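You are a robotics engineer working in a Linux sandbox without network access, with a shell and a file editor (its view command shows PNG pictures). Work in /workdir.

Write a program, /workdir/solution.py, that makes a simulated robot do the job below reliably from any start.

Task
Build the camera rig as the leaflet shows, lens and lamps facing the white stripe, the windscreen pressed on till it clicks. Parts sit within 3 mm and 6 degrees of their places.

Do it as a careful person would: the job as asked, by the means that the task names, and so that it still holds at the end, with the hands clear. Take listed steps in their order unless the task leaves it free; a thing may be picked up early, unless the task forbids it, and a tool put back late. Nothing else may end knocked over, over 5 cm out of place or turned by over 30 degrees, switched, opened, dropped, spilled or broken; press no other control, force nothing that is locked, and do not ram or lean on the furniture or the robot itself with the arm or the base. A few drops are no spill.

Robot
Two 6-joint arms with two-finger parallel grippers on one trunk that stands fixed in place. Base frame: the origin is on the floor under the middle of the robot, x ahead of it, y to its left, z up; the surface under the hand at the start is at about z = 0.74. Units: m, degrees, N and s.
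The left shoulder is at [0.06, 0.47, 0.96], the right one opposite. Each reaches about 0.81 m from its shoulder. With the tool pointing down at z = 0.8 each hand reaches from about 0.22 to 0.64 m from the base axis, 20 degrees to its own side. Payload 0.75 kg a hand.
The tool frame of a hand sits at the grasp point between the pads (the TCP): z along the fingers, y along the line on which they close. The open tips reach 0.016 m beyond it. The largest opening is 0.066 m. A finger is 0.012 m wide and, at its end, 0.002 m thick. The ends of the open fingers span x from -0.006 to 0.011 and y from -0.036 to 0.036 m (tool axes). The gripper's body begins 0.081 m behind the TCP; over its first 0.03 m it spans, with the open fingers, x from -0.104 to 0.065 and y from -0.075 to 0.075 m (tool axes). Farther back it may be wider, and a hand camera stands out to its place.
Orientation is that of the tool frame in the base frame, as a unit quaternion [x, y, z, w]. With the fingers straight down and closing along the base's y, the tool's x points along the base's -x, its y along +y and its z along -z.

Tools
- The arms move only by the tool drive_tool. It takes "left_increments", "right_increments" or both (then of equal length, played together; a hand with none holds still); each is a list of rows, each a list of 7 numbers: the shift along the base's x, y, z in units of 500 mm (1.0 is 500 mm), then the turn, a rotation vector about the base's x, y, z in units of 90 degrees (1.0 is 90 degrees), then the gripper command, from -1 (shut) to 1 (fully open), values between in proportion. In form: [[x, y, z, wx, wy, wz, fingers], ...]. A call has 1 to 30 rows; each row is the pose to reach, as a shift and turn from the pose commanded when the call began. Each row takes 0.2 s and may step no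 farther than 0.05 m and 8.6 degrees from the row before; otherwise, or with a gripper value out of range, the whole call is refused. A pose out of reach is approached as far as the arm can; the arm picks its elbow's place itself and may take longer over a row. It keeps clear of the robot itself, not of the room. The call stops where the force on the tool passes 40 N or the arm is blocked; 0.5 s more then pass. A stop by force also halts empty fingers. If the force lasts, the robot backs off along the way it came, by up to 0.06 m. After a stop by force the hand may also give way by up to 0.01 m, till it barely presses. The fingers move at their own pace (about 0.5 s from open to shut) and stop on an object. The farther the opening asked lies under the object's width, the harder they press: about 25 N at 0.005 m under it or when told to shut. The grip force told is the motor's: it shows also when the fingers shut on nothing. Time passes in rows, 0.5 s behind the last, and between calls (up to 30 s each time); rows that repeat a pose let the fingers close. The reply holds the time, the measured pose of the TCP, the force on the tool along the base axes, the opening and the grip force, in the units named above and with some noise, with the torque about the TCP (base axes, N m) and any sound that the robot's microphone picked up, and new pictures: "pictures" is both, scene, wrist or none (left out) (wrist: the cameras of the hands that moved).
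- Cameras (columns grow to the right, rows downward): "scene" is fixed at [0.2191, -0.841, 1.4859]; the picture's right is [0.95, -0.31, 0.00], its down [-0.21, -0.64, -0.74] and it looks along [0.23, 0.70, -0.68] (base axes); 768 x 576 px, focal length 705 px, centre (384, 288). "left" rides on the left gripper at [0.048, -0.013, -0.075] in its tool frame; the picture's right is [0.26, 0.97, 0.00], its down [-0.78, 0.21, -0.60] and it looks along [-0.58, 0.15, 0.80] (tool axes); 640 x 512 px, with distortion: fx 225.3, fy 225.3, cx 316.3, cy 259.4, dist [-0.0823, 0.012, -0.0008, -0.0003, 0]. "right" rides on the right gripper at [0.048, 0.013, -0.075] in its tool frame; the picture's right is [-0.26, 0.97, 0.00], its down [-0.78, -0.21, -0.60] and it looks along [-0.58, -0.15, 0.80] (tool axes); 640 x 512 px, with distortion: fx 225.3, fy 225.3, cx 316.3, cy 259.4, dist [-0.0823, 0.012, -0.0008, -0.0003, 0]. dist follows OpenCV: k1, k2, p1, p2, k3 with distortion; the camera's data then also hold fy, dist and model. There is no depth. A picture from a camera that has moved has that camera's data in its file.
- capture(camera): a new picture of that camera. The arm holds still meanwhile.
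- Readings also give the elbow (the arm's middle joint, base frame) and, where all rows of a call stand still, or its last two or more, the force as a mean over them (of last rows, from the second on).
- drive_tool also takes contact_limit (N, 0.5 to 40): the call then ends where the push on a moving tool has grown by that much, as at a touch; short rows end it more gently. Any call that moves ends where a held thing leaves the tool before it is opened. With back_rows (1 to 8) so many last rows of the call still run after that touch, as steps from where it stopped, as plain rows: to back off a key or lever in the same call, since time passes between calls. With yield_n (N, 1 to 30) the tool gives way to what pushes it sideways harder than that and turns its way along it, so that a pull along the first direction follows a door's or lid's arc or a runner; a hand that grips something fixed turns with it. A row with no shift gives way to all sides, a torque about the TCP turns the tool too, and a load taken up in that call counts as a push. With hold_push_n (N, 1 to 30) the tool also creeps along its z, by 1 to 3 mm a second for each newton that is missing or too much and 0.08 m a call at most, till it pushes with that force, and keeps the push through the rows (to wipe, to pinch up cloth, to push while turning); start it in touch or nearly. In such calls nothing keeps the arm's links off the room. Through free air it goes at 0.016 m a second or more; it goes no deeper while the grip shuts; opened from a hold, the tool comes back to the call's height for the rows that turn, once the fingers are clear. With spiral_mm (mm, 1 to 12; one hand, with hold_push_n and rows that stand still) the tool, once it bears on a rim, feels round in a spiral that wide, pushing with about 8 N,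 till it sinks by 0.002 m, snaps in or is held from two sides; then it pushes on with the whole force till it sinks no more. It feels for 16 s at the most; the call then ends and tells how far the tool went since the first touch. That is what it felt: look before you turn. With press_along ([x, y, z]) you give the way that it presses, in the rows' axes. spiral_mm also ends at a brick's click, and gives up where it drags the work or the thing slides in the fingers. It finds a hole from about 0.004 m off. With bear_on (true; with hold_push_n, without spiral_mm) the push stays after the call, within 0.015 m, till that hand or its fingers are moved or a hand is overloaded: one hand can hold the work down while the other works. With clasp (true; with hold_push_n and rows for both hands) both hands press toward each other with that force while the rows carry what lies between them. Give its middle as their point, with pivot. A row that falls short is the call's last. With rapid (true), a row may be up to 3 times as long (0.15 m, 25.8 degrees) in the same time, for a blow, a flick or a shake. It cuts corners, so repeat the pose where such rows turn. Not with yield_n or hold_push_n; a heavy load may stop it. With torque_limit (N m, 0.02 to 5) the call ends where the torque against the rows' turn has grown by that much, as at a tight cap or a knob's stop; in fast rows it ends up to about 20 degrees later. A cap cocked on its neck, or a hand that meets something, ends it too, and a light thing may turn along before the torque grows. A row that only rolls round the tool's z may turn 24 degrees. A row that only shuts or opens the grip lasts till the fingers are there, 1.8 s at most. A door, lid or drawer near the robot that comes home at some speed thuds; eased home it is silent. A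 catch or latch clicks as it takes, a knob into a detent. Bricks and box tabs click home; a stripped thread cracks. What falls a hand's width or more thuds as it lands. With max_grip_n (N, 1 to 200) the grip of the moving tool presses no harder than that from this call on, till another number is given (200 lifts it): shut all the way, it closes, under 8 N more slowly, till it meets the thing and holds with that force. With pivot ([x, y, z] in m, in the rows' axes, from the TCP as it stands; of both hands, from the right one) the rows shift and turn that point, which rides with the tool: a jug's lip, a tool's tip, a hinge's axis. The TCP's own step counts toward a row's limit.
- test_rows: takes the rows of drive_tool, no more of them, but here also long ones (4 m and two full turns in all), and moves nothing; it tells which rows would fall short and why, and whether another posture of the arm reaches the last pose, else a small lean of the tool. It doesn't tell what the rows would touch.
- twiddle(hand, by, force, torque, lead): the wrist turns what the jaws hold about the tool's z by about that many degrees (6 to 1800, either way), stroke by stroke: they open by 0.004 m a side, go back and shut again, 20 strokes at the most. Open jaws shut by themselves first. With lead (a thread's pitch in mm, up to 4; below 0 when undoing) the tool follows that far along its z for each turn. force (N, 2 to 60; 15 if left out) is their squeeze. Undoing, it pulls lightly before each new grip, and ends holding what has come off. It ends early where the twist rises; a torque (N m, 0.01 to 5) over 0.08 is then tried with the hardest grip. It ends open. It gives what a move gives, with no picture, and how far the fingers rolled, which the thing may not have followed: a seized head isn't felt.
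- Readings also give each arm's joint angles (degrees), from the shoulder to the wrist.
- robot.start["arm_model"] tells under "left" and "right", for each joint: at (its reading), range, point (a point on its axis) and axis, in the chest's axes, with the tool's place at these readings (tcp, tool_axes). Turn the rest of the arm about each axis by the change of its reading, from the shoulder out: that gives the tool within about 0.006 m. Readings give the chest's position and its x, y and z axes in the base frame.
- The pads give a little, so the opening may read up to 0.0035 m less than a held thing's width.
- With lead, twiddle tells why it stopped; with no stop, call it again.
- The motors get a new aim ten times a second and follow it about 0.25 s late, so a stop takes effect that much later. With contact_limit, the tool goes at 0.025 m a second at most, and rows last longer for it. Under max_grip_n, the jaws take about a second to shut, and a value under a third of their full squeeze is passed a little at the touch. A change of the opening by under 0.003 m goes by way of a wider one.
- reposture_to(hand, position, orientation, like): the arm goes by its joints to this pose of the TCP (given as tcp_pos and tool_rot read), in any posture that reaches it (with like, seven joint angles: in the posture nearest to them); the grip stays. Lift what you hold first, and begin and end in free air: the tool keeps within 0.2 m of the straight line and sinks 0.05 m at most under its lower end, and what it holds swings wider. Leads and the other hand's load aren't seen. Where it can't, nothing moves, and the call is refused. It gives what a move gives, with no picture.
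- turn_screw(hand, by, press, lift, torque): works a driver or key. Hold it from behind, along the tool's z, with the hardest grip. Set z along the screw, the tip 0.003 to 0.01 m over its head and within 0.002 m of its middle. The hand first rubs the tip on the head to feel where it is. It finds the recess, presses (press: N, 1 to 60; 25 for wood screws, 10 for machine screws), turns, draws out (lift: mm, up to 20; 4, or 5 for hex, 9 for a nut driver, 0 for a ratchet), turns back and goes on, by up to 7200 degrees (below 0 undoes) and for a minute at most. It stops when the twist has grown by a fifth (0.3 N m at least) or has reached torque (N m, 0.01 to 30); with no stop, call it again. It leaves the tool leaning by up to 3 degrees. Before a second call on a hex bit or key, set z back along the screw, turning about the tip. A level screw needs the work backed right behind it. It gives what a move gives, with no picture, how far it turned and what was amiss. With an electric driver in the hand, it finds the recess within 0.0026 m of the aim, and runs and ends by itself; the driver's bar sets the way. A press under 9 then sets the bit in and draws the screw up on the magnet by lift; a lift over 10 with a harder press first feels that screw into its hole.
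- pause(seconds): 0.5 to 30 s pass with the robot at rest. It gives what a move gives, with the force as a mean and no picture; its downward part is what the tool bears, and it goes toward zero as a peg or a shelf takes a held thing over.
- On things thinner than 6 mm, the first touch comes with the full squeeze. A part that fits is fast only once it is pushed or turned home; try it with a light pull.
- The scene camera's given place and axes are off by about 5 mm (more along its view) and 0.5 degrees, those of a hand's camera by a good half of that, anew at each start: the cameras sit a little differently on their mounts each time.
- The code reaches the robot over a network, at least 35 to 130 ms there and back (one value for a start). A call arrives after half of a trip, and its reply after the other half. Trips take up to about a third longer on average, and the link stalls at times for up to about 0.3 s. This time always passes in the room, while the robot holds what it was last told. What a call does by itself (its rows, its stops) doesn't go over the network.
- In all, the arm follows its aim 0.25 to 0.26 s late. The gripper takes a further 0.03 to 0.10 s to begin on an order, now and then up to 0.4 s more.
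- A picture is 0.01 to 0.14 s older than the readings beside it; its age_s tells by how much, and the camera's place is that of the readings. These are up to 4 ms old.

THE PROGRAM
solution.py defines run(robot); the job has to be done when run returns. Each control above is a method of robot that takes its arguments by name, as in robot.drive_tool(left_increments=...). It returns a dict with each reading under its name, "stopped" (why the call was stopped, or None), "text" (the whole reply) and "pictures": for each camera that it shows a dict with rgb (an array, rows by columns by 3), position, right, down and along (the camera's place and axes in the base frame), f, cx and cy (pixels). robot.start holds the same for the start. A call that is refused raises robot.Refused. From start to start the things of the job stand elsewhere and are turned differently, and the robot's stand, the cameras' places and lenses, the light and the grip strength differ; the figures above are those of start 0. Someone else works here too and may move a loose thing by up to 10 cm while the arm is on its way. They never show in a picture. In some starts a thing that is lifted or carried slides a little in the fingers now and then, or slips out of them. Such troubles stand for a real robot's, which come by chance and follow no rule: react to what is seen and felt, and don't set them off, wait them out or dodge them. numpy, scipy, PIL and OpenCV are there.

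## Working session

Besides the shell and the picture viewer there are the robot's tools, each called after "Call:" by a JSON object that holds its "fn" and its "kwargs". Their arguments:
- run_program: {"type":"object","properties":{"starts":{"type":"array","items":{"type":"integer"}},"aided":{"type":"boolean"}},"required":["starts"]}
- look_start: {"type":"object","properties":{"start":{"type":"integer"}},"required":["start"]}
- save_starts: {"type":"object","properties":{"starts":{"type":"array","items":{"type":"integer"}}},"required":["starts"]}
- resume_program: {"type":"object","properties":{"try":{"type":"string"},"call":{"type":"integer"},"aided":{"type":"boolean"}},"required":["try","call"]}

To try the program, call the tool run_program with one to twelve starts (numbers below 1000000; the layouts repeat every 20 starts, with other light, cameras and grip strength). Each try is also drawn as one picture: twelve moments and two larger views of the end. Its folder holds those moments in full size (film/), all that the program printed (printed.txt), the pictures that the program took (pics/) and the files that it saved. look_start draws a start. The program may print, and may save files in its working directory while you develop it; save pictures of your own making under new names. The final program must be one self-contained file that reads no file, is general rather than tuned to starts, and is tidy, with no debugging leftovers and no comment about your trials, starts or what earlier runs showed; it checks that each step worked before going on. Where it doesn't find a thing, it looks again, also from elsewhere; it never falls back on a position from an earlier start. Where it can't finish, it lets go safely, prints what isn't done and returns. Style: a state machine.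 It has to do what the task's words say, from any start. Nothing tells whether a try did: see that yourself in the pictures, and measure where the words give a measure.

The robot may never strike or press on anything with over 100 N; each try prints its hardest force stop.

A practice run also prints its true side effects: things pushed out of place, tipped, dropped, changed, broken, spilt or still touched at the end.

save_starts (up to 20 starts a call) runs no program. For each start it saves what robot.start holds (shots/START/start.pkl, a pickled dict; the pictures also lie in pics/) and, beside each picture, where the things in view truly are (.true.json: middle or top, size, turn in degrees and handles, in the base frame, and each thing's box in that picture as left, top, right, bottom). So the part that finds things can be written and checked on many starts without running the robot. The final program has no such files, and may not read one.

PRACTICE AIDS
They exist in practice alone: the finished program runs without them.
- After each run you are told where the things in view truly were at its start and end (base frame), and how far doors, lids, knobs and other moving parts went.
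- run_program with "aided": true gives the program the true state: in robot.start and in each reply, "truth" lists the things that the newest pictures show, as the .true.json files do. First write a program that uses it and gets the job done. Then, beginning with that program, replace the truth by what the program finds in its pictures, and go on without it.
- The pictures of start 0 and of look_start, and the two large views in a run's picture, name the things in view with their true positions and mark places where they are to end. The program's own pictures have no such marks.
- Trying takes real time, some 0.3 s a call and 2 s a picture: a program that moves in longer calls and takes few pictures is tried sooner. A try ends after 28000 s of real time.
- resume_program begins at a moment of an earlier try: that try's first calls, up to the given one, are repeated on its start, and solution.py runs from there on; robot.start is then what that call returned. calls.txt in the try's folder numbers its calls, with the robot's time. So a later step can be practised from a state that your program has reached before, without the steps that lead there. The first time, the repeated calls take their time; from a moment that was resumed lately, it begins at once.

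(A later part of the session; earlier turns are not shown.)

```bash
cd /workdir && cat src/g_planner.py
```

```text
# ---------------------------------------------------------------- the leaflet's steps

@dataclass(frozen=True)
class Step:
    name: str
    kind: str
    host: str           # the step whose part takes this one, or the base
    foot: tuple         # where the part's foot ends on the host, in mm
    depth: float        # how far it slides into or over the host, in mm

    @property
    def seat(self):
        return pose(p=np.array(self.foot) * MM)


def both_sides(kind, host, foot, depth):
    return [Step(f"{side} {kind}", kind, host if host == "base" else f"{side} {host}",
                 (sign * foot[0], *foot[1:]), depth) for side, sign in (("left", -1), ("right", 1))]


STEPS = [
    Step("riser", "riser", "base", (0, 0, 14), 8),
    Step("remote", "remote", "base", (85, -30, 8), 14),
    Step("camera", "camera", "riser", (0, 0, 26), 10),
    Step("drive", "drive", "camera", (-40, 0, 44), 22),
    Step("camera battery", "battery", "camera", (36, 0, 36), 30),
    Step("holder", "holder", "camera", (-3, 0, 56), 10),
    Step("microphone", "microphone", "holder", (0, 0, 17), 17),
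    Step("windscreen", "windscreen", "microphone", (0, 0, 40), 24),
    *both_sides("pole", "base", (135, 0, 6), 16),
    *both_sides("lamp", "pole", (0, 0, 70), 15),
    *both_sides("battery", "lamp", (0, 5, 44), 30),
    *both_sides("filter", "lamp", (0, -11.5, 26), 48)]


# ---------------------------------------------------------------- grasps

FULL_OPENING = 0.066
PAD = np.array([4, 0, 5]) * MM      # middle of what the pads touch, in the tool's axes

# Where the pads may take a part: the axis they close along, its width there, and points (x, y, z, cost), in mm.
GRIPS = {
    "riser": (("y", 38, [(0, 0, 19, 0)]), ("x", 50, [(0, 0, 19, 0)]), ("z", 36, [(0, 0, 18, 4)])),
    "remote": (("x", 28, [(0, 0, 40, 0), (0, 0, 28, 0.5), (0, 0, 12, 4)]), ("y", 14, [(0, 0, 24, 2.5), (0, 0, 10, 4)]),
               ("z", 56, [(0, 0, 28, 5)])),
    "camera": (("y", 42, [(side * x, 0, z, cost) for side in (1, -1) for x, z, cost in
                          ((17, 60, 0.6), (24, 55, 0.8), (32, 50, 1.1), (32, 18, 4), (46, 33, 5))]),
               ("x", 50, [(0, -38, 35, 4)]), ("z", 50, [(0, -38, 35, 4)])),
    "drive": (("y", 10, [(0, 0, 34, 0), (0, 0, 12, 3)]), ("x", 22, [(0, 0, 34, 0), (0, 0, 12, 3)]),
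              ("z", 44, [(0, 0, 22, 4)])),
    "battery": (("y", 15, [(0, 0, 41, 0), (0, 0, 24, 3), (0, 0, 9, 4)]),
                ("x", 33, [(0, 0, 41, 0), (0, 0, 24, 3), (0, 0, 9, 4)]), ("z", 48, [(0, 0, 24, 4)])),
    "holder": (("y", 28, [(0, 0, 25, 0)]), ("y", 18, [(0, 0, 6, 4)])),
    "microphone": (("y", 20, [(0, 0, 42, 0), (0, 0, 55, 2), (0, 0, 26, 3), (0, 0, 9, 4)]),),
    "windscreen": (("y", 36, [(0, 0, 19, 0)]),),
    "pole": (("y", 16, [(0, 0, 58, 0), (0, 0, 75, 2), (0, 0, 36, 2), (0, 0, 12, 4)]),),
    "lamp": (("y", 36, [(0, 0, 55, 0), (-22, 0, 55, 1.5), (22, 0, 55, 1.5), (-28, 0, 32, 3), (28, 0, 32, 3)]),
             ("x", 31, [(0, 0, 8, 3)]), ("y", 31, [(0, 0, 6, 4)]), ("z", 56, [(-28, 0, 46, 3), (28, 0, 46, 3)])),
    "filter": (("x", 29.5, [(0, 0, 64, 0), (0, 1.2, 63, 1), (0, -1.2, 63, 1)]), ("y", 6, [(0, 0, 65, 0)]),
               ("y", 3, [(x, 0, z, 4) for x, z in ((-27, 46), (27, 46), (-27, 8), (27, 8), (0, 8))]),
               ("z", 54, [(x, y, 27, 4) for x in (-26, 26) for y in (-1.5, 1.5)]))}
CLOSING = {"x": rot_z(np.pi / 2), "y": np.eye(3), "z": rot_x(np.pi / 2)}
SHALLOW = ((0, 0), (3, 0.3), (6, 0.6), (8, 1.8), (10, 3))   # how far the pads may stay short of such a point, and the cost


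@dataclass
class Grasps:
    """Poses of the tool in a part's frame, with the part's width there and a cost."""
    tools: np.ndarray
    widths: np.ndarray
    costs: np.ndarray

    def __getitem__(self, index):
        return Grasps(self.tools[index], self.widths[index], self.costs[index])

    def costing(self, more):
        """Those that stay possible with more costs, the cheapest first."""
        costs = self.costs + more
        return Grasps(self.tools, self.widths, costs)[cheapest_first(costs)]

    def clear_of(self, shape):
        """Those where nothing but the pads meets the part."""
        centres, radii = hand_spheres(self.widths + 4 * MM)
        room = np.min([(box_distance(apply(backed(self.tools, back), centres), shape.boxes) - radii).min(1)
                       for back in (0, 8 * MM, 20 * MM)], 0)
        return self[(room > 1.5 * MM) & (self.widths < FULL_OPENING - 8 * MM)]

    def skewed(self, axis, angle):
        """The grasps turned off the part's faces to either side; they are good for a short way only."""
        pads = pose(p=apply(self.tools, PAD[None])[:, 0])
        tools = np.concatenate([pads @ pose(turn(axis * side)) @ inv(pads) @ self.tools for side in (angle, -angle)])
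        widths = self.widths / np.cos(angle) + 25 * MM * np.tan(angle)
        return Grasps(tools, np.tile(widths, 2), np.tile(self.costs, 2) + angle / (10 * DEG))


def cheapest_first(costs):
    """The indices of the finite costs, in their order."""
    return np.argsort(costs)[:np.isfinite(costs).sum()]


def box_distance(points, boxes):
    return np.min([norm((np.abs(points - box.mean(0)) - (box[1] - box[0]) / 2).clip(0)) for box in boxes], 0)


@functools.lru_cache(None)
def grasps_of(kind):
    rows = []
    for axis, width, points in GRIPS[kind]:
        for lean, flip in itertools.product(range(-180, 180, 10), (0, 180)):
            R = CLOSING[axis] @ aimed(0, lean * DEG) @ rot_z(flip * DEG)
            rows += [(pose(R, np.array(point) * MM - R @ (PAD + short * MM * UP)), width * MM, cost + more)
                     for *point, cost in points for short, more in SHALLOW]
    return Grasps(*map(np.array, zip(*rows))).clear_of(SHAPES[kind])


def turned_alike(shape, place):
    """All poses that look like the given one."""
    count = shape.symmetry or 24
    return place[..., None, :, :] @ pose(rot_z(np.arange(count) * 2 * np.pi / count))


# ---------------------------------------------------------------- planning

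AMPLE = 25 * MM         # clearances beyond this are all alike
STANDOFF = 55 * MM      # from where a grasp is looked at, along the fingers
HOVER = 25 * MM         # from where a seat is looked at, over its mouth
LIFT = 45 * MM
OPEN_BY = 14 * MM       # how much wider than a part the fingers come to it
LET_GO_BY = 7 * MM
STOP_COST = 4.0         # what a stop on the table counts against an awkward grasp
PEDESTAL = np.array([[-0.1, -0.09, -0.13], [0.09, 0.09, 0.05]])


@dataclass
class Way:
    """How a part gets to its seat, or to a stop on the table."""
    cost: float
    hand: str
    tool: np.ndarray
    width: float
    target: np.ndarray
    seats: bool


def first(ways):
    return next(filter(None, ways), None)


def cheapest(ways):
    return min((way for way in ways if way and np.isfinite(way.cost)), key=lambda way: way.cost, default=None)


def lean_cost(tools):
    lean = np.arccos(-tools[..., 2, 2].clip(-1, 1))
    return np.where(lean < 75 * DEG, (lean / (55 * DEG)) ** 2, np.inf)


def steady_rests(shape):
    """The ways in which a part may be left on the table."""
    size = np.diff(shape.bounds, axis=0)[0]
    extents = [np.abs(rest[:3, :3]) @ size for rest in shape.rests()]
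    return [rest for rest, (x, y, z) in zip(shape.rests(), extents) if min(x, y) > 0.15 * z]


def crowding_cost(room, margin):
    return np.where(room < margin, np.inf, 2 * (1 - room / (8 * MM)).clip(0) ** 2)


class Planner:
    """Keeps a margin from the things and from those foreseen; from the table that margin less a grace."""

    def __init__(self, world, foreseen=(), margin=2 * MM, grace=1.5 * MM):
        self.world, self.foreseen, self.margin, self.grace = world, list(foreseen), margin, grace
        self.ground = np.zeros((0, 2))
        self.fixtures = [PLATFORM] + [PEDESTAL + hand.chain.shoulder for hand in world.hands.values()]

    def clearance(self, centres, radii, but=()):
        """For each row of spheres, its distance from the table, the robot's stand and the things."""
        points, radii = centres.reshape(-1, 3), np.broadcast_to(radii, centres.shape[:-1]).ravel()
        room = np.minimum(points[:, 2] - TABLE_Z + self.grace - radii, AMPLE)
        near = points[:, 0] < 0.25
        room[near] = np.minimum(room[near], box_distance(points[near], self.fixtures) - radii[near])
        for body in self.world.bodies + self.foreseen:
            if body not in but:
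                near = norm(points - body.middle()) < radii + body.shape.radius + AMPLE
                distance = box_distance(apply(inv(body.place()), points[near]), body.shape.boxes)
                room[near] = np.minimum(room[near], distance - radii[near])
        return room.reshape(centres.shape[:-1]).min(-1)

    def arm_clearance(self, name, tools, q, openings, but=()):
        centres, radii = hand_spheres(openings)
        elbow, wrist = self.world.hands[name].chain.frames(q)[:2]
        forearm = wrist[:, None] + (elbow - wrist)[:, None] * np.array([[0.15], [0.3], [0.45], [0.6]])
        return self.clearance(np.concatenate([apply(tools, centres), forearm], 1), np.r_[radii, [0.04] * 4], but)

    def posture_cost(self, name, tools):
        """How awkward the poses are for an arm, and their joint readings."""
        hand = self.world.hands[name]
        q = hand.reading_for(tools)
        leeway = hand.chain.leeway(q)
        cost = (lean_cost(tools) + 1.5 * (1 - leeway / (25 * DEG)).clip(0) ** 2
                + 0.3 * (q[..., 5] / np.pi) ** 2 + 0.3 * (q[..., 3] / (np.pi / 2)) ** 2)
        return np.where(leeway > 0, cost, np.inf), q

    def appraise(self, name, part, place, grasps, open_by, rise):
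        """What it costs to take or leave the part at a place, for each grasp and each pose that looks alike."""
        tools = turned_alike(part.shape, place) @ grasps.tools[:, None]
        shape, widths = tools.shape[:2], np.repeat(grasps.widths, tools.shape[1])
        tools = tools.reshape(-1, 4, 4)
        opened = np.minimum(widths + open_by, FULL_OPENING)
        ways = ((tools, opened), (backed(tools, 20 * MM), opened), (backed(tools, STANDOFF), opened),
                (shifted(tools, rise / 2 * UP), widths), (shifted(tools, rise * UP), widths))
        cost, room = self.posture_cost(name, tools)[0], np.full(len(tools), AMPLE)
        for poses, openings in ways:
            live = np.flatnonzero(np.isfinite(cost))
            posture, q = self.posture_cost(name, poses[live])
            cost[live] = np.maximum(cost[live], posture)
            live, q = live[np.isfinite(posture)], q[np.isfinite(posture)]
            if len(live):
                room[live] = np.minimum(room[live], self.arm_clearance(name, poses[live], q, openings[live], [part]))
            cost[room < self.margin] = np.inf
        return (cost + crowding_cost(room, self.margin)).reshape(shape)

    def at_seat(self, name, part, seat, grasps, step):
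        """The cost of seating, which grows where the hand's camera looks along the part or up at it."""
        eye = (grasps.tools @ self.world.cameras[name].T)[:, :3, 3]
        slant = np.arctan2(norm(eye[:, :2]), eye[:, 2])
        blind = 2 * (1 - slant / (22 * DEG)).clip(0) + ((slant - 55 * DEG) / (20 * DEG)).clip(0)
        return self.appraise(name, part, seat, grasps, LET_GO_BY, step.depth * MM + HOVER) + blind[:, None]

    def takeable(self, part, grasps):
        """For each hand, those of the grasps that it can take the part in."""
        starts = {}
        for name in HANDS:
            costs = self.appraise(name, part, part.place(), grasps, OPEN_BY, LIFT)
            alike = turned_alike(part.shape, np.eye(4))[costs.argmin(1)]
            starts[name] = Grasps(alike @ grasps.tools, grasps.widths, grasps.costs).costing(costs.min(1))
        return starts

    def skewed_starts(self, part):
        """Grasps off the part's faces, the least skewed first."""
        for angle in (8 * DEG, 16 * DEG, 25 * DEG):
            yield self.takeable(part, grasps_of(part.kind).skewed(part.place()[2, :3], angle).clear_of(part.shape))

    def pick(self, part, seat, step):
        """The best way to take up a part, with its further way in view; None if there is none."""
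        stops = (self.stop(part, starts, seat, step) for starts in self.skewed_starts(part))
        return self.onward(part, self.takeable(part, grasps_of(part.kind)), seat, step) or first(stops)

    def shift(self, part):
        """A way to let a part that can't be laid down properly tip over on a free spot; None if there is none."""
        spots, crowding = self.free_spots(part)
        attitude = pose(part.place()[:3, :3], -part.place()[:3, :3] @ part.shape.centre)
        lowest = apply(attitude, box_corners(np.array(part.shape.bounds)))[:, 2].min()
        rng = self.world.rng
        some, rise = rng.integers(len(spots), size=1000), rng.uniform(1 * MM, 25 * MM, 1000)
        places = pose(rot_z(rng.uniform(0, 2 * np.pi, 1000)), spots[some] + np.outer(rise - lowest, UP)) @ attitude
        options = itertools.chain([self.takeable(part, grasps_of(part.kind))], self.skewed_starts(part))
        options = ({name: grasps[:60] for name, grasps in starts.items() if len(grasps.costs)} for starts in options)
        return first(self.best_stop(part, places, 3 * crowding[some] + 100 * rise, starts, {})
                     for starts in options if starts)

    def rescue(self, part, base):
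        """A way to a stop on the table for a part that can't be reached once the rig has grown; else None."""
        step = next(step for step in reversed(STEPS) if step.kind == part.kind)
        places = {"base": base.place()}
        for other in STEPS:
            places[other.name] = places[other.host] @ other.seat
        rig = [Body(other.kind, places[other.name]) for other in STEPS[:STEPS.index(step)]]
        later = Planner(self.world, rig)
        if any(len(grasps.costs) for grasps in later.takeable(part, grasps_of(part.kind)).values()):
            return None
        options = itertools.chain([self.takeable(part, grasps_of(part.kind))], self.skewed_starts(part))
        return first(later.stop(part, starts, places[step.name], step) for starts in options)

    def onward(self, part, starts, seat, step):
        """The best way for a part in one of the given grasps: to its seat, or else to a stop on the table."""
        ways = []
        for name, grasps in starts.items():
            if len(grasps.costs):
                costs = self.at_seat(name, part, seat, grasps, step) + grasps.costs[:, None]
                g, k = np.unravel_index(costs.argmin(), costs.shape)
                ways.append(Way(costs[g, k], name, grasps.tools[g], grasps.widths[g],
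                                turned_alike(part.shape, seat)[k], True))
        least = min((grasps.costs[0] for grasps in starts.values() if len(grasps.costs)), default=np.inf)
        if min((way.cost for way in ways), default=np.inf) > least + STOP_COST + 2:
            ways.append(self.stop(part, starts, seat, step))
        return cheapest(ways)

    def free_spots(self, part):
        """Points of the table with room for the part, within the ground that things have stood on, and a cost."""
        corners = [apply(body.place(), box_corners(np.array(body.shape.bounds)))[:, :2]
                   for body in self.world.bodies if body.kind != "leaflet" and body.parent is None]
        hull = ConvexHull(np.concatenate([self.ground, *corners]))
        self.ground = hull.points[hull.vertices]
        spots = table_grid(0.27, 0.66, -0.42, 0.43, 0.02).reshape(-1, 3)
        spots = spots[(spots[:, :2] @ hull.equations[:, :2].T + hull.equations[:, 2]).max(1) < -0.015]
        room = np.min([box_distance(apply(inv(body.place()), spots + 15 * MM * UP), [np.array(body.shape.bounds)])
                       for body in self.world.bodies if body is not part], 0)
        room -= norm(np.diff(part.shape.bounds, axis=0)[0, :2]) / 2
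        return spots[room > 6 * MM], 2 * (1 - room[room > 6 * MM] / (30 * MM)).clip(0)

    def on_bare_table(self, shape, rest, grasps):
        """What the grasps cost for a part that rests with nothing around it, within easy reach."""
        tools = turned_alike(shape, rest) @ grasps.tools[:, None]
        centres, radii = hand_spheres(grasps.widths + OPEN_BY)
        room = ((centres[:, None] @ tools[..., 2, :3, None])[..., 0] - radii).min(2) + tools[..., 2, 3]
        return (lean_cost(tools) + crowding_cost(room + self.grace, self.margin)).min(1) + 0.5 * (rest[2, 2] < 0.7)

    def suited(self, shape, rest, offers):
        """The least cost for a part that rests in a given way, and each hand's best grasps for that."""
        least, best = np.inf, {}
        for name, grasps in offers.items():
            costs = grasps.costs + self.on_bare_table(shape, rest, grasps)
            if np.isfinite(costs).any():
                least, best[name] = min(least, costs.min()), grasps[cheapest_first(costs)[:60]]
        return least, best

    def stop(self, part, starts, seat, step):
        """The best way by stops on the table, where the part is taken anew; None if there is none."""
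        shape, grasps, (spots, crowding) = part.shape, grasps_of(part.kind), self.free_spots(part)
        if not (len(spots) and any(len(start.costs) for start in starts.values())):
            return None
        rests = steady_rests(shape)
        at_rest = np.array([self.on_bare_table(shape, rest, grasps) for rest in rests])
        to_go = np.array([self.at_seat(name, part, seat, grasps, step).min(1) for name in HANDS])
        for _ in range(2):
            from_rest = (at_rest + grasps.costs + to_go.min(0)).min(1, keepdims=True)
            to_go = np.minimum(to_go, 1.5 * STOP_COST + (at_rest + from_rest).min(0))
        ends = {name: grasps.costing(costs) for name, costs in zip(HANDS, to_go)}
        options = [(rest, *self.suited(shape, rest, starts), *self.suited(shape, rest, ends)) for rest in rests]
        yaws, best = np.arange(0, 360 / (shape.symmetry or 1), 20) * DEG, None
        for rest, there, arriving, onward, leaving in sorted(options, key=lambda option: option[1] + option[3]):
            if there + onward + STOP_COST + 3 < (best.cost if best else np.inf):
                places = (pose(rot_z(yaws), spots[:, None]) @ rest).reshape(-1, 4, 4)
                some = self.world.rng.permutation(len(places))[:4000 // (shape.symmetry or 12)]
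                way = self.best_stop(part, places[some], crowding[some // len(yaws)], arriving, leaving)
                best = cheapest([best, way])
        return best

    def best_stop(self, part, places, crowding, starts, ends):
        def rough(name, grasps):
            _, distinct = np.unique(grasps.tools[:, :3, :3].reshape(-1, 9).round(2), axis=0, return_index=True)
            grasps = grasps[np.sort(distinct)[:12]]
            tools = turned_alike(part.shape, places)[:, None] @ grasps.tools[:, None]
            return (self.posture_cost(name, tools)[0].min(2) + grasps.costs).min(1)

        guess = crowding + sum(np.min([rough(*item) for item in side.items()], 0) for side in (starts, ends) if side)
        ways = []
        for i in cheapest_first(guess)[:60]:
            later = min(((self.appraise(name, part, places[i], grasps, OPEN_BY, LIFT) + grasps.costs[:, None]).min()
                         for name, grasps in ends.items()), default=10 * STOP_COST)
            for name, grasps in starts.items() if np.isfinite(later) else ():
                costs = self.appraise(name, part, places[i], grasps, LET_GO_BY, HOVER) + grasps.costs[:, None]
                g, k = np.unravel_index(costs.argmin(), costs.shape)
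                ways.append(Way(costs[g, k] + later + crowding[i] + STOP_COST, name, grasps.tools[g],
                                grasps.widths[g], turned_alike(part.shape, places[i])[k], False))
            if sum(np.isfinite(way.cost) for way in ways) >= 8:
                break
        return cheapest(ways)

    def lookout(self, point, earlier=()):
        """A hand and joint readings from which its camera has a point in view, away from the earlier eyes."""
        turns = np.array([aimed(heading * DEG, tilt * DEG) @ rot_z((heading - spin) * DEG) for heading, tilt, spin in
                          itertools.product(range(-180, 180, 30), (10, 25, 40), range(-90, 91, 45))])
        tools = np.concatenate([pose(turns, point - turns @ [0, 0, distance]) for distance in (0.14, 0.18, 0.23)])
        offers = []
        for name in HANDS:
            cost, q = self.posture_cost(name, tools)
            live = np.flatnonzero(np.isfinite(cost))
            live = live[self.arm_clearance(name, tools[live], q[live], FULL_OPENING) >= AMPLE] if len(live) else live
            eyes = (tools[live] @ self.world.cameras[name].T)[:, :3, 3]
            cost = cost[live] + 10 * norm(eyes - point) + 0.3 * norm(q[live] - self.world.hands[name].q)
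            for eye in earlier:
                cost += 5 * (1 - norm(eyes - eye) / 0.2).clip(0)
            if len(live):
                offers.append((cost.min(), name, q[live[cost.argmin()]]))
        return min(offers, key=lambda offer: offer[0])[1:] if offers else None

    def route(self, name, goal, opening, held=None):
        """Joint waypoints from where the arm is to the goal that keep clear of everything; None if there are none."""
        hand = self.world.hands[name]

        def room(q):
            tools = hand.true_pose(q)
            arm = self.arm_clearance(name, tools, q, opening, [held])
            if held is None:
                return arm
            corners = np.concatenate([box_corners(box) for box in held.shape.boxes])
            corners = np.r_[corners, (corners[:, None] + corners).reshape(-1, 3)[::3] / 2]
            return np.minimum(arm, self.clearance(apply(tools @ held.T, corners), 0, [held]))

        def raised(q, height):
            up = hand.reading_for(shifted(hand.true_pose(q), height * UP))
            return up if hand.chain.leeway(up) > 0 else q - [0, height / 0.5, 0, 0, 0, 0]

        ends, best = room(np.array([hand.q, goal])), (1 * MM, None)
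        for lift_a, lift_b in sorted(itertools.product((0, 0.04, 0.09, 0.15, 0.22), repeat=2), key=sum):
            points = [hand.q] + [raised(hand.q, lift_a)] * (lift_a > 0) + [raised(goal, lift_b)] * (lift_b > 0) + [goal]
            q = resample(hand.chain, points, 0.25)
            tcp = hand.chain.forward(q)[:, :3, 3]
            excused = np.maximum(AMPLE - ends[0] - 0.3 * norm(tcp - tcp[0]), AMPLE - ends[1] - 0.3 * norm(tcp - tcp[-1]))
            least = (room(q) + excused.clip(0)).min()
            if least > best[0]:
                best = least, points[1:]
            if least > 0.75 * AMPLE:
                break
        return best[1]


def resample(chain, points, pace):
    """Joint vectors along the waypoints, so close that each step is at most `pace` of what a row may take."""
    path = [points[0]]
        fine = np.linspace(a, b, 41)
        T = chain.forward(fine)
        angles = Rotation.from_matrix(T[1:, :3, :3] @ np.swapaxes(T[:-1, :3, :3], 1, 2)).magnitude()
        steps = np.maximum(norm(np.diff(T[:, :3, 3], axis=0)) / 0.05, angles / (8.6 * DEG))
        length = np.r_[0, np.cumsum(np.maximum(steps, np.abs(b - a).max() / 40 / (12 * DEG)) + 1e-9)]
        marks = np.linspace(0, length[-1], int(np.ceil(length[-1] / pace)) + 1)[1:]
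        path += list(a + np.outer(np.interp(marks, length, np.linspace(0, 1, 41)), b - a))
```

```bash
cd /workdir && sed -n 1,300p src/i_job.py
```

```text
# ---------------------------------------------------------------- the job

# Poses of the left hand for the first look round (x, y, z, heading, tilt); the right hand mirrors them.
PARKED = (0.30, 0.50, 1.05, 0, 10)
LOOK_ROUND = (PARKED, (0.48, 0.30, 0.95, 25, -30), (0.37, 0.18, 0.94, -20, -17), (0.41, 0.26, 0.96, -22, 17),
              (0.56, 0.20, 0.95, -7, 33))
SEARCH_POINTS = np.array([(x, y, TABLE_Z) for y in (0.0, 0.22, -0.22, 0.44, -0.44) for x in (0.33, 0.6)])
BESIDE = np.array([[0, 0], [0, 0], [0, 1.2], [0, -1.2], [1.2, 0], [-1.2, 0]]) * MM     # aims of the tries at a mouth
MOST_SETBACKS = 15      # for one step


class State(enum.Enum):
    SURVEY = enum.auto()
    CHOOSE = enum.auto()
    SEARCH = enum.auto()
    APPROACH = enum.auto()
    GRASP = enum.auto()
    CARRY = enum.auto()
    SET_DOWN = enum.auto()
    INSERT = enum.auto()
    PRESS_HOME = enum.auto()
    CHECK = enum.auto()
    INSPECT = enum.auto()
    RECOVER = enum.auto()
    FINISH = enum.auto()
    DONE = enum.auto()


def least_gap(shape, place, seat):
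    """The twist from a seat to a place in the seat's axes, less the turn that leaves the shape alike; and that turn."""
    local, period = inv(seat) @ place, 2 * np.pi / shape.symmetry if shape.symmetry else 1e-9
    alike = pose(rot_z(period * np.round(np.arctan2(local[1, 0] - local[0, 1], local[0, 0] + local[1, 1]) / period)))
    return gap(local @ inv(alike), np.eye(4)), alike


def squared(shape, T, middle):
    """A part's pose in the tool's axes once the pads have turned it square and centred its point `middle`."""
    closing = T[1, :3] * (np.abs(T[1, :3]) == np.abs(T[1, :3]).max() if shape.symmetry else [1, 1, 0])
    axis, pads = T[:3, :3] @ unit(closing), pose(p=PAD)
    T = pads @ pose(turn(unit(np.cross(axis, [0, 1, 0])) * np.arccos(min(axis[1], 1)))) @ inv(pads) @ T
    return shifted(T, [0, -apply(T, middle)[1], 0])


class Job:
    """The state machine: each state is the method of its name and gives the next state."""

    def __init__(self, robot):
        self.robot, self.world = robot, World(robot.start)
        self.belief, self.planner, self.driver = self.world.belief, Planner(self.world), Driver(robot, self.world)
        self.lenient = Planner(self.world, margin=-0.5 * MM, grace=3 * MM)
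        self.built, self.setbacks = {}, collections.Counter()
        self.name = "left"                      # the hand at work
        self.step = self.part = self.way = None
        self.origin = self.held_width = None    # where the part in the hand was taken up, and its width
        self.only_moving = False                # whether that part goes to a stop whatever its grasp
        self.stumbles = 0                       # setbacks since it was taken up
        self.views, self.lost_at, self.unchecked = [], None, []
        self.clicked = self.inspected = False

    def run(self):
        state = State.SURVEY
        while state is not State.DONE:
            try:
                state = getattr(self, state.name.lower())()
            except (Setback, self.robot.Refused) as setback:
                print(f"{self.step.name if self.step else 'look round'}: {setback}")
                state = State.DONE if state is State.FINISH else State.RECOVER

    # ---- what is at hand

    @property
    def hand(self):
        return self.world.hands[self.name]

    @property
    def holding(self):
        return self.part is not None and self.part.parent is self.hand

    @property
    def host(self):
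        return self.built[self.step.host]

    @property
    def seat(self):
        return self.host.place() @ self.step.seat

    @property
    def slipped_out(self):
        return self.world.openings[self.name] < max(self.held_width - 4 * MM, 0.6 * self.held_width)

    @property
    def next_step(self):
        return next((step for step in STEPS if step.name not in self.built), None)

    @property
    def can_go_on(self):
        return self.next_step is None or not self.world.lacking("base", "leaflet") and self.loose(self.next_step.kind)

    def loose(self, kind=None):
        return [body for body in self.world.bodies if body.kind in GRIPS and kind in (None, body.kind)
                and body not in self.built.values()]

    # ---- looking

    def see(self, reply, doubtful=(), calibrate=False):
        """Takes in the picture of the hand at work."""
        view = self.world.view(self.name, reply["pictures"][self.name], calibrate)
        self.world.observe(view, doubtful)
        return view

    def see_scene(self):
        self.keep(self.world.view("scene", self.robot.capture(camera="scene")["pictures"]["scene"]))
        self.world.observe(self.views[-1])

    def look_at(self, point):
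        """Looks at a point from a side that the kept views don't show. Gives the view, or None if no hand can."""
        lookout = self.planner.lookout(point, [view.camera.place()[:3, 3] for view in self.views])
        if lookout is None:
            return None
        self.driver.arms[lookout[0]].opening = FULL_OPENING
        self.keep(self.see(self.travel(*lookout, look=True)))
        return self.views[-1]

    def absent(self, body):
        """Whether looks from two more sides bear out that a thing isn't where it should be."""
        in_sight = False
        for view in filter(None, (self.look_at(body.middle()) for _ in range(2))):
            if view.confirms(body):
                return False
            in_sight |= body in view.shares
        self.world.missed.discard(body)
        return in_sight

    def scan(self, point):
        """Looks at a point once more, and adds the missing things that the last views show."""
        self.look_at(point)
        if len(self.views) < 2:
            return
        known, views = set(self.world.bodies), registered(self.views[-3:])
        find_in_racks(self.world, views)
        if not self.world.lacking("base"):
            self.find_in_seats(views)
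            for kind in self.world.lacking(*GRIPS):
                mouths = [(self.built[step.host].place() @ step.seat, step.depth * MM) for step in STEPS
                          if step.kind == kind and step.host in self.built and step.name not in self.built]
                find_fallen(self.world, views, kind, point, mouths)
        take_stock(self.world, self.views[-3:])
        self.unchecked += [part for part in self.loose() if part not in known]

    def find_in_seats(self, views):
        hosts = dict(self.built, base=self.world.of_kind("base")[0])
        for step in STEPS:
            if step.name not in hosts and step.host in hosts and self.world.lacking(step.kind):
                part = adopt(self.world, views, step.kind, step.seat, spread(1.0, 1.5), hosts[step.host], SURE_FIT)
                hosts.update({step.name: part} if part else {})

    def keep(self, view):
        """Keeps a view for later, with the camera's place as it is now."""
        if view.camera.parent is not None:
            view.camera = self.belief.snapshot(view.camera)
        self.views.append(view)

    def forget_views(self):
        for view in self.views:
            if view.camera not in self.world.cameras.values():
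                self.belief.remove(view.camera)
        self.views = []

    def lose(self, body, view=None):
        """Gives up a thing's place; a picture that should have shown it may show where it is now."""
        self.lost_at = np.r_[body.middle()[:2], TABLE_Z]
        self.setbacks[self.step] += 1
        self.world.remove(body)
        self.built = {name: part for name, part in self.built.items() if part in self.world.bodies}
        self.part = None
        if view:
            self.keep(view)
        return State.SEARCH

    # ---- moving

    def posted(self, name, x, y, z, heading, tilt):
        chain = self.world.hands[name].chain
        return chain.inverse(pose(aimed(-chain.sign * heading * DEG, tilt * DEG), (x, -chain.sign * y, z)))

    def travel(self, name, goal, look=False):
        """Takes an arm to the joint readings, clear of all things; the other arm is parked first."""
        for other in HANDS:
            if other != name:
                self.park(other)
        self.name = name
        return self.follow_route(name, goal, look)

    def follow_route(self, name, goal, look=False):
        path = self.planner.route(name, goal, self.driver.arms[name].opening or self.world.openings[name],
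                                  self.part if self.holding else None)
        if path is None:
            raise Setback("no clear way")
        return self.driver.travel({name: path}, look)

    def park(self, name):
        goal = self.posted(name, *PARKED)
        if np.abs(self.world.hands[name].q - goal).max() > 5 * DEG:
            self.follow_route(name, goal)

    def reading(self, name, tool):
        return self.driver.arms[name].readings([tool])[0]

    def back_off(self, look=False):
        return self.driver.glide(self.name, [backed(self.hand.place(), STANDOFF)], look, 20 * MM)

    # ---- the part in the hand

    def push(self, force, look=False):
        """Pushes the part down with a force; with none, relaxes the arm."""
        return self.driver.push(self.name, -force * UP, self.part.T[:3, 3], look)

    def lower(self, distance, stride):
        """Lowers the part for as long as it follows, with a light push where it sticks. Tells whether it got so far."""
        def height():
            return self.part.place()[2, 3]

        goal = height() - distance
        while height() > goal:
            before, way = height(), min(stride, height() - goal + 2 * MM)
            self.driver.slide(self.name, [shifted(self.hand.place(), -way * UP)])
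            if height() > max(goal, before - max(way / 2, 1 * MM)):
                self.push(3)
            if height() > before - 1 * MM:
                break
        return height() <= goal

    def let_go(self):
        """Relaxes the arm, opens the fingers, draws them back and looks at the part."""
        part = self.part
        self.push(0)
        self.belief.attach(part, self.host if self.way.seats else None)
        self.belief.loosen(part, spread(1.0, 2.0))
        if self.way.seats:
            miss, alike = least_gap(part.shape, part.place(), self.seat)
            drop = max(miss[2], 0) / 2
            doubt = spread(1.0, 1.0, 1.5 + drop / MM, 2.0, 2.0, 2.0)
            self.belief.reset(part, shifted(self.step.seat, drop * UP) @ alike, doubt)
            self.allow_for_play()
        self.driver.grip(self.name, self.world.openings[self.name] + LET_GO_BY + 2 * MM)
        return self.see(self.back_off(look=True), doubtful=[part])

    def put_down(self):
        """Lowers the part onto whatever is under it, and lets go."""
        self.way.seats = False
        with contextlib.suppress(Setback):
            self.lower(self.part.middle()[2] - TABLE_Z, 10 * MM)
        self.let_go()

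    def allow_for_play(self):
        """The parts under the seat may have rocked in their pockets."""
        body = self.host
        while body.parent is not None:
            self.belief.loosen(body, spread(0.2, 0.2, 0.05, 0.7, 0.7, 0.7))
            body = body.parent

    def see_held(self, reply, guesses=()):
        """Takes in a picture with the part in the hand, where it may have slid between the pads."""
        if self.slipped_out:
            raise Setback("the part has slipped out")
        part, before = self.part, self.part.T
        self.belief.loosen(part, spread(1.5, 0.2, 1.5, 0.5, 3.0, 0.5))
        view = self.see(reply)
        if view.shares.get(part, 0) < SURE_FIT:
            share, place = max((self.world.trial(view, part.shape, self.hand.place() @ T, sigma, [part])
                                for T in [before, *guesses] for sigma in (spread(3.0, 4.0), spread(6.0, 10.0)) * 2),
                               key=lambda trial: trial[0])
            if share > view.shares.get(part, 0) + 0.08:
                self.belief.reset(part, inv(self.hand.place()) @ place, spread(2.0, 3.0))
                self.world.track(view, part)
            if not view.confirms(part):
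                raise Setback("can't see how the part sits in the hand")
        if (np.abs(gap(part.T, before)) < spread(1.0, 1.5)).all():
            self.belief.pin(part, before, spread(0.5, 0.7))
        if not guesses and (np.abs(gap(part.T, inv(self.way.tool))) > spread(5.0, 7.0)).any():
            raise Setback("the part has slid in the fingers")

    def take_back(self):
        """Turns the part's way round, to where it was taken up."""
        self.way, self.only_moving = dataclasses.replace(self.way, target=self.origin, seats=False), True

    def aim(self, height, beside=(0, 0)):
        """The tool's pose that has the part's foot a height over its seat."""
        alike = least_gap(self.part.shape, self.part.place(), self.seat)[1]
        return self.seat @ pose(p=(*beside, height)) @ alike @ inv(self.part.T)

    def miss(self):
        """How the part lies against its seat."""
        return least_gap(self.part.shape, self.part.place(), self.seat)[0]

    def creep_to(self, height, beside=(0, 0), look=False, slack=1.2):
        sigma = spread(0.3, 0.3, slack, 0.7, 0.7, 0.6 if self.part.shape.symmetry else 5.0)
        return self.driver.creep(self.name, self.aim(height, beside), self.part.T[:3, 3], -UP, sigma, look)
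```

```bash
cd /workdir && sed -n 301,600p src/i_job.py; cat devhooks.py; cat build.py
```

```text
    def accept(self, part):
        """Counts the step as done if the part sits in its seat."""
        miss, alike = least_gap(part.shape, part.place(), self.seat)
        if (np.abs(miss) > spread(3.0, 3.0, 3.5, 6, 6, 6)).any() or part.kind == "windscreen" and not self.clicked:
            return False
        self.belief.attach(part, self.host)
        part.T = part.T @ inv(alike)
        self.belief.pin(part, self.step.seat, spread(0.4, 0.4, 0.4, 0.6, 0.6, 1.2))
        self.built[self.step.name] = part
        return True

    # ---- states

    def survey(self):
        """Looks round with both hands and finds the things."""
        reply = self.robot.start
        for number, post in enumerate((None,) + LOOK_ROUND):
            if post:
                reply = self.driver.travel({name: [self.posted(name, *post)] for name in HANDS}, look=True)
            for name in HANDS:
                view = self.world.view(name, reply["pictures"][name], calibrate=number < 3)
                self.keep(view)
                if self.world.lacking("base"):
                    find_base(self.world, view)
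                self.world.observe(view)
            if post is PARKED:
                self.see_scene()
        take_stock(self.world, self.views)
        self.forget_views()
        self.world.missed.clear()
        self.unchecked = self.loose()
        return State.CHOOSE

    def choose(self):
        """Clears up doubts about the things, then picks the next step, its part and the way to take it."""
        self.part, self.step = None, self.next_step
        if self.setbacks[self.step] > MOST_SETBACKS:
            return State.FINISH
        for body in self.world.bodies:
            if body in self.world.missed and self.absent(body):
                return self.lose(body)
        if self.step is None:
            return State.FINISH if self.inspected else State.INSPECT
        if self.lost_at is not None or not self.can_go_on:
            return State.SEARCH
        self.forget_views()
        self.built["base"], = self.world.of_kind("base")
        parts = self.loose(self.step.kind)
        if any(map(self.accept, parts)):
            return State.CHOOSE
        self.only_moving = True
        while self.unchecked:
            self.part = self.unchecked.pop()
            self.way = self.part in self.loose() and self.planner.rescue(self.part, self.built["base"])
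            if self.way:
                return State.APPROACH
        self.only_moving = False
        parts = [part for part in parts if overlaps(part.shape, self.seat, [part])] or parts
        ways = {part: self.planner.pick(part, self.seat, self.step) or self.lenient.pick(part, self.seat, self.step)
                or self.planner.shift(part) or self.lenient.shift(part) for part in parts}
        self.way = cheapest(ways.values())
        if self.way is None:
            self.lose(parts[0])
            raise Setback("no way to take the part")
        self.part = next(part for part, way in ways.items() if way is self.way)
        return State.APPROACH

    def search(self):
        """Looks for what is missing: around where it was, then all over."""
        points = SEARCH_POINTS
        if self.lost_at is not None:
            points = [self.lost_at] * 4 + list(points[np.argsort(norm(points - self.lost_at))])
        self.lost_at = None
        for point in points:
            if self.world.lacking("base", "leaflet", *GRIPS):
                self.scan(point)
        if not self.can_go_on:
            self.forget_views()
            self.setbacks[self.step] += MOST_SETBACKS // 3
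            raise Setback("the part isn't to be seen")
        return State.CHOOSE

    def approach(self):
        """Brings the open fingers round the part, with a look from afar and one from close by."""
        part, way = self.part, self.way
        self.driver.arms[way.hand].opening = min(way.width + OPEN_BY, FULL_OPENING)
        reply = self.travel(way.hand, self.reading(way.hand, backed(part.place() @ way.tool, STANDOFF)), look=True)
        self.belief.loosen(part, spread(2.0, 2.0, 0.3, 0.3, 0.3, 3.0))
        view = self.see(reply, doubtful=[part], calibrate=True)
        other_way = turned_over(self.world, view, part)
        if other_way is not None:
            self.belief.attach(part, None)
            self.belief.reset(part, other_way, spread(1.5, 1.5))
            self.world.track(view, part)
            raise Setback("the part lies the other way round")
        if not view.confirms(part):
            return self.lose(part, view)
        if self.world.missed and not self.setbacks[self.step]:
            raise Setback("something nearby may have moved")
        tool = part.place() @ way.tool
        view = self.see(self.driver.glide(way.hand, [backed(tool, STANDOFF - 8 * MM), backed(tool, 12 * MM)], True))
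        if not view.confirms(part):
            return self.lose(part, self.see(self.back_off(look=True)))
        for _ in range(3):
            tool = part.place() @ way.tool
            self.driver.creep(way.hand, tool, PAD, tool[:3, 2], spread(0.5, 0.5, 0.8, 1.0, 1.0, 1.0))
            if (np.abs(gap(inv(tool) @ self.hand.place(), np.eye(4))) < spread(1.8, 1.2, 1.8, 2.0, 3.0, 2.0)).all():
                break
        return State.GRASP

    def grasp(self):
        """Shuts the fingers, checks the width, lifts the part and looks at how it sits."""
        part, self.origin, self.stumbles = self.part, self.part.place(), 0
        self.driver.grip(self.name, 0)
        self.held_width = self.world.openings[self.name]
        narrowest = min(grip[1] for grip in GRIPS[part.kind]) * MM
        if not max(narrowest - 4.5 * MM, narrowest / 4) < self.held_width < self.way.width + 3 * MM:
            self.belief.loosen(part, spread(3.0, 3.0, 0.5, 1.0, 1.0, 8.0))
            self.driver.grip(self.name, self.way.width + OPEN_BY)
            raise Setback("the fingers missed the part")
        self.belief.attach(part, self.hand)
        self.belief.loosen(part, spread(0.8, 1.0, 0.8, 1.5, 1.5, 2.0))
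        guesses = [squared(part.shape, part.T, apply(self.way.tool, PAD)), part.T]
        part.T = guesses[0]
        self.see_held(self.driver.glide(self.name, [shifted(self.hand.place(), LIFT * UP)], look=True), guesses)
        return State.CARRY

    def carry(self):
        """Plans anew for the grasp as it is, and carries the part over its seat or its stop."""
        part = self.part
        self.way.tool = inv(part.T)
        if not self.only_moving:
            grasp = {self.name: Grasps(self.way.tool[None], np.array([self.held_width]), np.zeros(1))}
            square = np.abs(part.T[1, :3]).max() > np.cos(7 * DEG) or not part.shape.symmetry
            way = (self.lenient.onward if square else self.lenient.stop)(part, grasp, self.seat, self.step)
            self.setbacks[self.step] += way is None or way.seats < self.way.seats
            if way is None and self.way.seats:
                self.take_back()
            self.way = way or self.way
        tool = shifted(self.way.target, (HOVER + self.way.seats * self.step.depth * MM) * UP) @ self.way.tool
        reply = self.travel(self.name, self.reading(self.name, tool), look=True)
        if self.way.seats:
            self.allow_for_play()
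        self.see_held(reply)
        if self.way.seats and self.host in self.world.missed:
            self.take_back()
            raise Setback("the seat isn't where it was")
        return State.INSERT if self.way.seats else State.SET_DOWN

    def set_down(self):
        """Leaves the part on the table."""
        part = self.part
        self.setbacks[self.step] += 1
        self.driver.slide(self.name, [shifted(self.way.target, h * UP) @ inv(part.T) for h in (12 * MM, -2 * MM)])
        self.push(1.5)
        view = self.let_go()
        if not view.confirms(part):
            return self.lose(part, view)
        if (np.abs(gap(resting(part, TABLE_Z), part.place())) < spread(5.0, 6.0)).all():
            self.belief.pin(part, resting(part, TABLE_Z), RESTING * [100, 100, 2, 2, 2, 100])
        return State.CHOOSE

    def insert(self):
        """Lines the part up over the mouth by sight and lets it in; from the rim it looks and tries again."""
        depth = self.step.depth * MM
        inside = max(depth - 6 * MM, depth / 2)
        self.driver.heard_click = False
        self.see_held(self.driver.glide(self.name, [self.aim(depth + 10 * MM)], look=True, pace=10 * MM))
        self.see_held(self.creep_to(depth + 5 * MM, look=True))
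        for beside in BESIDE * (1 + self.setbacks[self.step] % 3 / 2):
            for height in (3.5, 3.0, 2.5):
                miss = self.miss() - np.r_[beside, np.zeros(4)]
                if norm(miss[:2]) < 0.8 * MM and norm(miss[3:]) < 2.5 * DEG and miss[2] < depth + 7 * MM:
                    break
                self.creep_to(min(miss[2], depth + height * MM), beside)
            self.creep_to(inside - 1.5 * MM, beside, slack=0.8)
            if self.miss()[2] > inside:
                self.push(3)
            if self.miss()[2] < depth - 2 * MM and self.lower(self.miss()[2] - inside, 5 * MM):
                return State.PRESS_HOME
            self.allow_for_play()
            self.see_held(self.push(0, look=True))
            if self.miss()[2] < inside:
                return State.PRESS_HOME
            self.see_held(self.driver.glide(self.name, [self.aim(depth + 5 * MM)], look=True))
        raise Setback("the part won't go in")

    def press_home(self):
        """Slides the part down to its seat; the windscreen is pressed on till it clicks."""
        self.lower(self.miss()[2] - 2 * MM, 14 * MM)
        if self.step.kind != "windscreen":
            if self.miss()[2] > 4 * MM:
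                self.push(7)
            return State.CHECK
        for force in (7, 12, 17, 22):
            if not self.driver.heard_click:
                self.push(force)
        self.clicked = self.driver.heard_click
        if not self.clicked:
            raise Setback("no click")
        return State.CHECK

    def check(self):
        """Lets go and makes sure by sight that the part sits in its place."""
        part = self.part
        if not self.let_go().confirms(part) and self.absent(part):
            return self.lose(part)
        if not self.accept(part):
            self.belief.attach(part, None)
            raise Setback("the part isn't in its place")
        return State.CHOOSE

    def inspect(self):
        """Looks at the whole rig once more, with the hands out of the way."""
        for name in HANDS:
            self.park(name)
        self.see_scene()
        self.inspected = True
        return State.CHOOSE

    def recover(self):
        """Gets the hand clear after a setback, and goes on unless there were too many."""
        self.setbacks[self.step] += 1
        if self.holding and self.slipped_out:
            self.lose(self.part)
            self.driver.grip(self.name, FULL_OPENING)
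        if self.setbacks[self.step] > MOST_SETBACKS + 2:
            return State.FINISH
        self.stumbles += 1
        if self.holding and self.stumbles > 6:
            self.put_down()
        if self.holding:
            over_seat = self.way.seats and norm(self.miss()[:2]) < 10 * MM
            sunk = max(self.step.depth * MM - self.miss()[2], 0) if over_seat else 0
            self.push(0)
            with contextlib.suppress(Setback):
                self.driver.glide(self.name, [shifted(self.hand.place(), (HOVER + sunk) * UP)])
            if self.stumbles > 3 or self.setbacks[self.step] > MOST_SETBACKS:
                self.take_back()
            return State.RECOVER if self.slipped_out else State.CARRY
        if self.planner.arm_clearance(self.name, self.hand.place()[None], self.hand.q[None], FULL_OPENING) < AMPLE:
            with contextlib.suppress(Setback):
                self.back_off()
        return State.CHOOSE

    def finish(self):
        """Tells what isn't done, puts down what is held and draws the hands clear."""
        undone = [step.name for step in STEPS if step.name not in self.built]
        print("Not done: " + ", ".join(undone) if undone else "The rig is built.")
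        if self.holding:
            self.put_down()
        for name in HANDS:
            with contextlib.suppress(Setback):
                self.park(name)
        return State.DONE


def run(robot):
    Job(robot).run()
import pickle, time, traceback
U = np.repeat([1e3, 1 / DEG], 3)
class Logged:
    def __init__(self, robot):
        self._r = robot; self.Refused = robot.Refused; self.start = robot.start; self.log = []; self.count = {}; self._t = time.time()
        self.n = 0; self.clock = 0
        self._add('start', {}, robot.start)
    def _add(self, name, kw, r):
        d = dict(r); d['pictures'] = {}
        for c, p in (r.get('pictures') or {}).items():
            d['pictures'][c] = {k: v for k, v in p.items() if k != 'rgb'}
            d['pictures'][c]['n'] = self.count[c] = self.count.get(c, -1) + 1
            p['n'] = self.count[c]
        self.clock = r.get('clock', self.clock)
        self.log.append(dict(call=name, kw=kw, reply=d, t=time.time() - self._t))
    def __getattr__(self, name):
        def f(**kw):
            self.n += 1
            try: r = getattr(self._r, name)(**kw)
            except self.Refused as e:
                self.log.append(dict(call=name, kw=kw, refused=str(e))); raise
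            self._add(name, kw, r); return r
        return f
def f1(v): return ' '.join('%.1f' % x for x in v)
STOP_AFTER = None; MAX_CLOCK = 1500; TRACE = []
def hook(job, robot):
    def note(*a): TRACE.append('%d %.0f ' % (robot.n, robot.clock) + ' '.join(map(str, a)))
    for st in State:
        n = st.name.lower()
        if hasattr(job, n):
            def wrapped(f=getattr(job, n), n=n):
                if robot.clock > MAX_CLOCK or STOP_AFTER in job.built and n == 'choose': return State.DONE
                try: r = f()
                except Setback as e: note('SETBACK', n, e); raise
                if n == 'choose' and job.part: note('==', job.step.name, job.part.kind, job.way.hand, 'cost %.1f' % job.way.cost, 'seats' if job.way.seats else 'stop', 'lean %.0f>%.0f' % tuple(np.arccos(-(T @ job.way.tool)[2, 2]) / DEG for T in (job.part.place(), job.way.target)), 'w %.0f' % (job.way.width * 1e3))
                else: note(n, '->', r.name)
                return r
            setattr(job, n, wrapped)
    def status():
        if job.part is None or job.part not in job.world.bodies or not job.way: return ''
        if job.holding and job.way.seats and norm(job.miss()[:3]) < .1: return 'miss ' + f1(job.miss() * U)
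        if job.holding: return 'inhand ' + f1(gap(job.part.T, inv(job.way.tool)) * U)
        if job.step and job.part.parent is job.built.get(job.step.host, 0): return 'seat ' + f1(job.miss() * U)
        return 'tool ' + f1(gap(inv(job.part.place() @ job.way.tool) @ job.hand.place(), np.eye(4)) * U)
    play = job.driver.play
    def played(commands, look=False, **kw):
        import sys
        try: r = play(commands, look, **kw)
        finally: robot.log[-1]['lead'] = {n: (a.lead.copy(), a.play.copy()) for n, a in job.driver.arms.items()}
        snd = ['sound ' + r['heard']] if r.get('heard') else []
        note(' ', sys._getframe(2 if DROP else 1).f_code.co_name, max(map(len, commands.values())), status(), '| F', f1(r[job.name + '_ft_force']), 'w %.1f' % (r[job.name + '_width'] * 1e3), *snd)
        return r
    job.driver.play = played
    see = job.see
    def seen(reply, *a, **kw):
        v = see(reply, *a, **kw)
        note('    see', job.name[0] + str(reply['pictures'][job.name].get('n')), status(), '|', ' '.join('%s%d' % (b.kind[:3], 100 * s) for b, s in v.shares.items() if b is job.part or s < .4 or job.step and b is job.built.get(job.step.host)))
        if ON_SEE: ON_SEE(job, v, robot)
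        return v
    job.see = seen
    if DROP: dropper(job, robot, note)
def dropper(job, robot, note):
    import sys
    rng = np.random.default_rng(int(abs(robot.start['left_tcp_pos'][0]) * 1e4 + abs(robot.start['pictures']['scene']['position'][0]) * 1e6))
    todo = {s.name for s in STEPS if (rng.random() < DROP if isinstance(DROP, float) else s.name in DROP or s.kind in DROP)}
    play = job.driver.play
    def played(commands, look=False, **kw):
        callers = [sys._getframe(i).f_code.co_name for i in range(1, 6)]
        if job.holding and job.step.name in todo and 'carry' in callers and list(commands) == [job.name]:
            todo.discard(job.step.name); arm = job.driver.arms[job.name]; path = commands[job.name]
            k = int(rng.integers(1, min(len(path), 24) + 1)); path = path[np.arange(k + 6).clip(0, min(k, len(path) - 1))]
            rows = arm.rows(path)
            for r in rows[k - 1:k + 2]: r[6] = min(2 * (job.held_width + .008) / FULL_OPENING - 1, 1)
            reply = robot.drive_tool(pictures='none', **{job.name + '_increments': rows}); job.world.read(reply)
            arm.lead, arm.play = np.zeros((2, 6)); note('DROP', job.part.kind, f1(job.part.middle() * 1e3), reply.get('heard'))
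            raise Setback('DROP')
        return play(commands, look, **kw)
    job.driver.play = played
    finish = job.finish; skipped = set()
    Job.next_step = property(lambda self: next((s for s in STEPS if s.name not in self.built and s.name not in skipped), None))
    def finished():
        if job.step is None or job.holding: return finish()
        gone = {job.step.name}
        for s in STEPS:
            if s.name in gone or s.host in gone: gone.add(s.name); skipped.add(s.name)
        STOCK[job.step.kind] -= bool(job.world.lacking(job.step.kind))
        note('SETBACK', 'x', 'GIVEN UP', *gone); print('GIVEN UP', job.step.name)
        return State.CHOOSE
    job.finish = finished
ON_SEE = None; DROP = None
def run(robot):
    robot = Logged(robot)
    job = Job(robot); hook(job, robot)
    try: job.run()
    except Exception: print(traceback.format_exc()[-900:])
    finally:
        print('clock %.0f calls %d real %.0f cpu %.0f' % (robot.clock, robot.n, time.time() - robot._t, time.process_time()), dict((k.name if k else k, v) for k, v in job.setbacks.items()))
        pickle.dump(robot.log, open('log.pkl', 'wb')); open('trace.txt', 'w').write('\n'.join(TRACE) + '\n')
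    return job
"""build.py [dev] : concatenates src/*.py into lib.py (importable) and solution.py"""
import glob,sys
def source(): return ''.join(open(f).read() for f in sorted(glob.glob('/workdir/src/[a-z]_*.py')))
if __name__=='__main__':
    s=source(); open('/workdir/lib.py','w').write(s)
    if len(sys.argv)>1:
        if sys.argv[1]=='dev': s+='\n\n'+open('/workdir/devhooks.py').read()+'\n'+'\n'.join(sys.argv[2:])+'\n'
        open('/workdir/solution.py','w').write(s)
```

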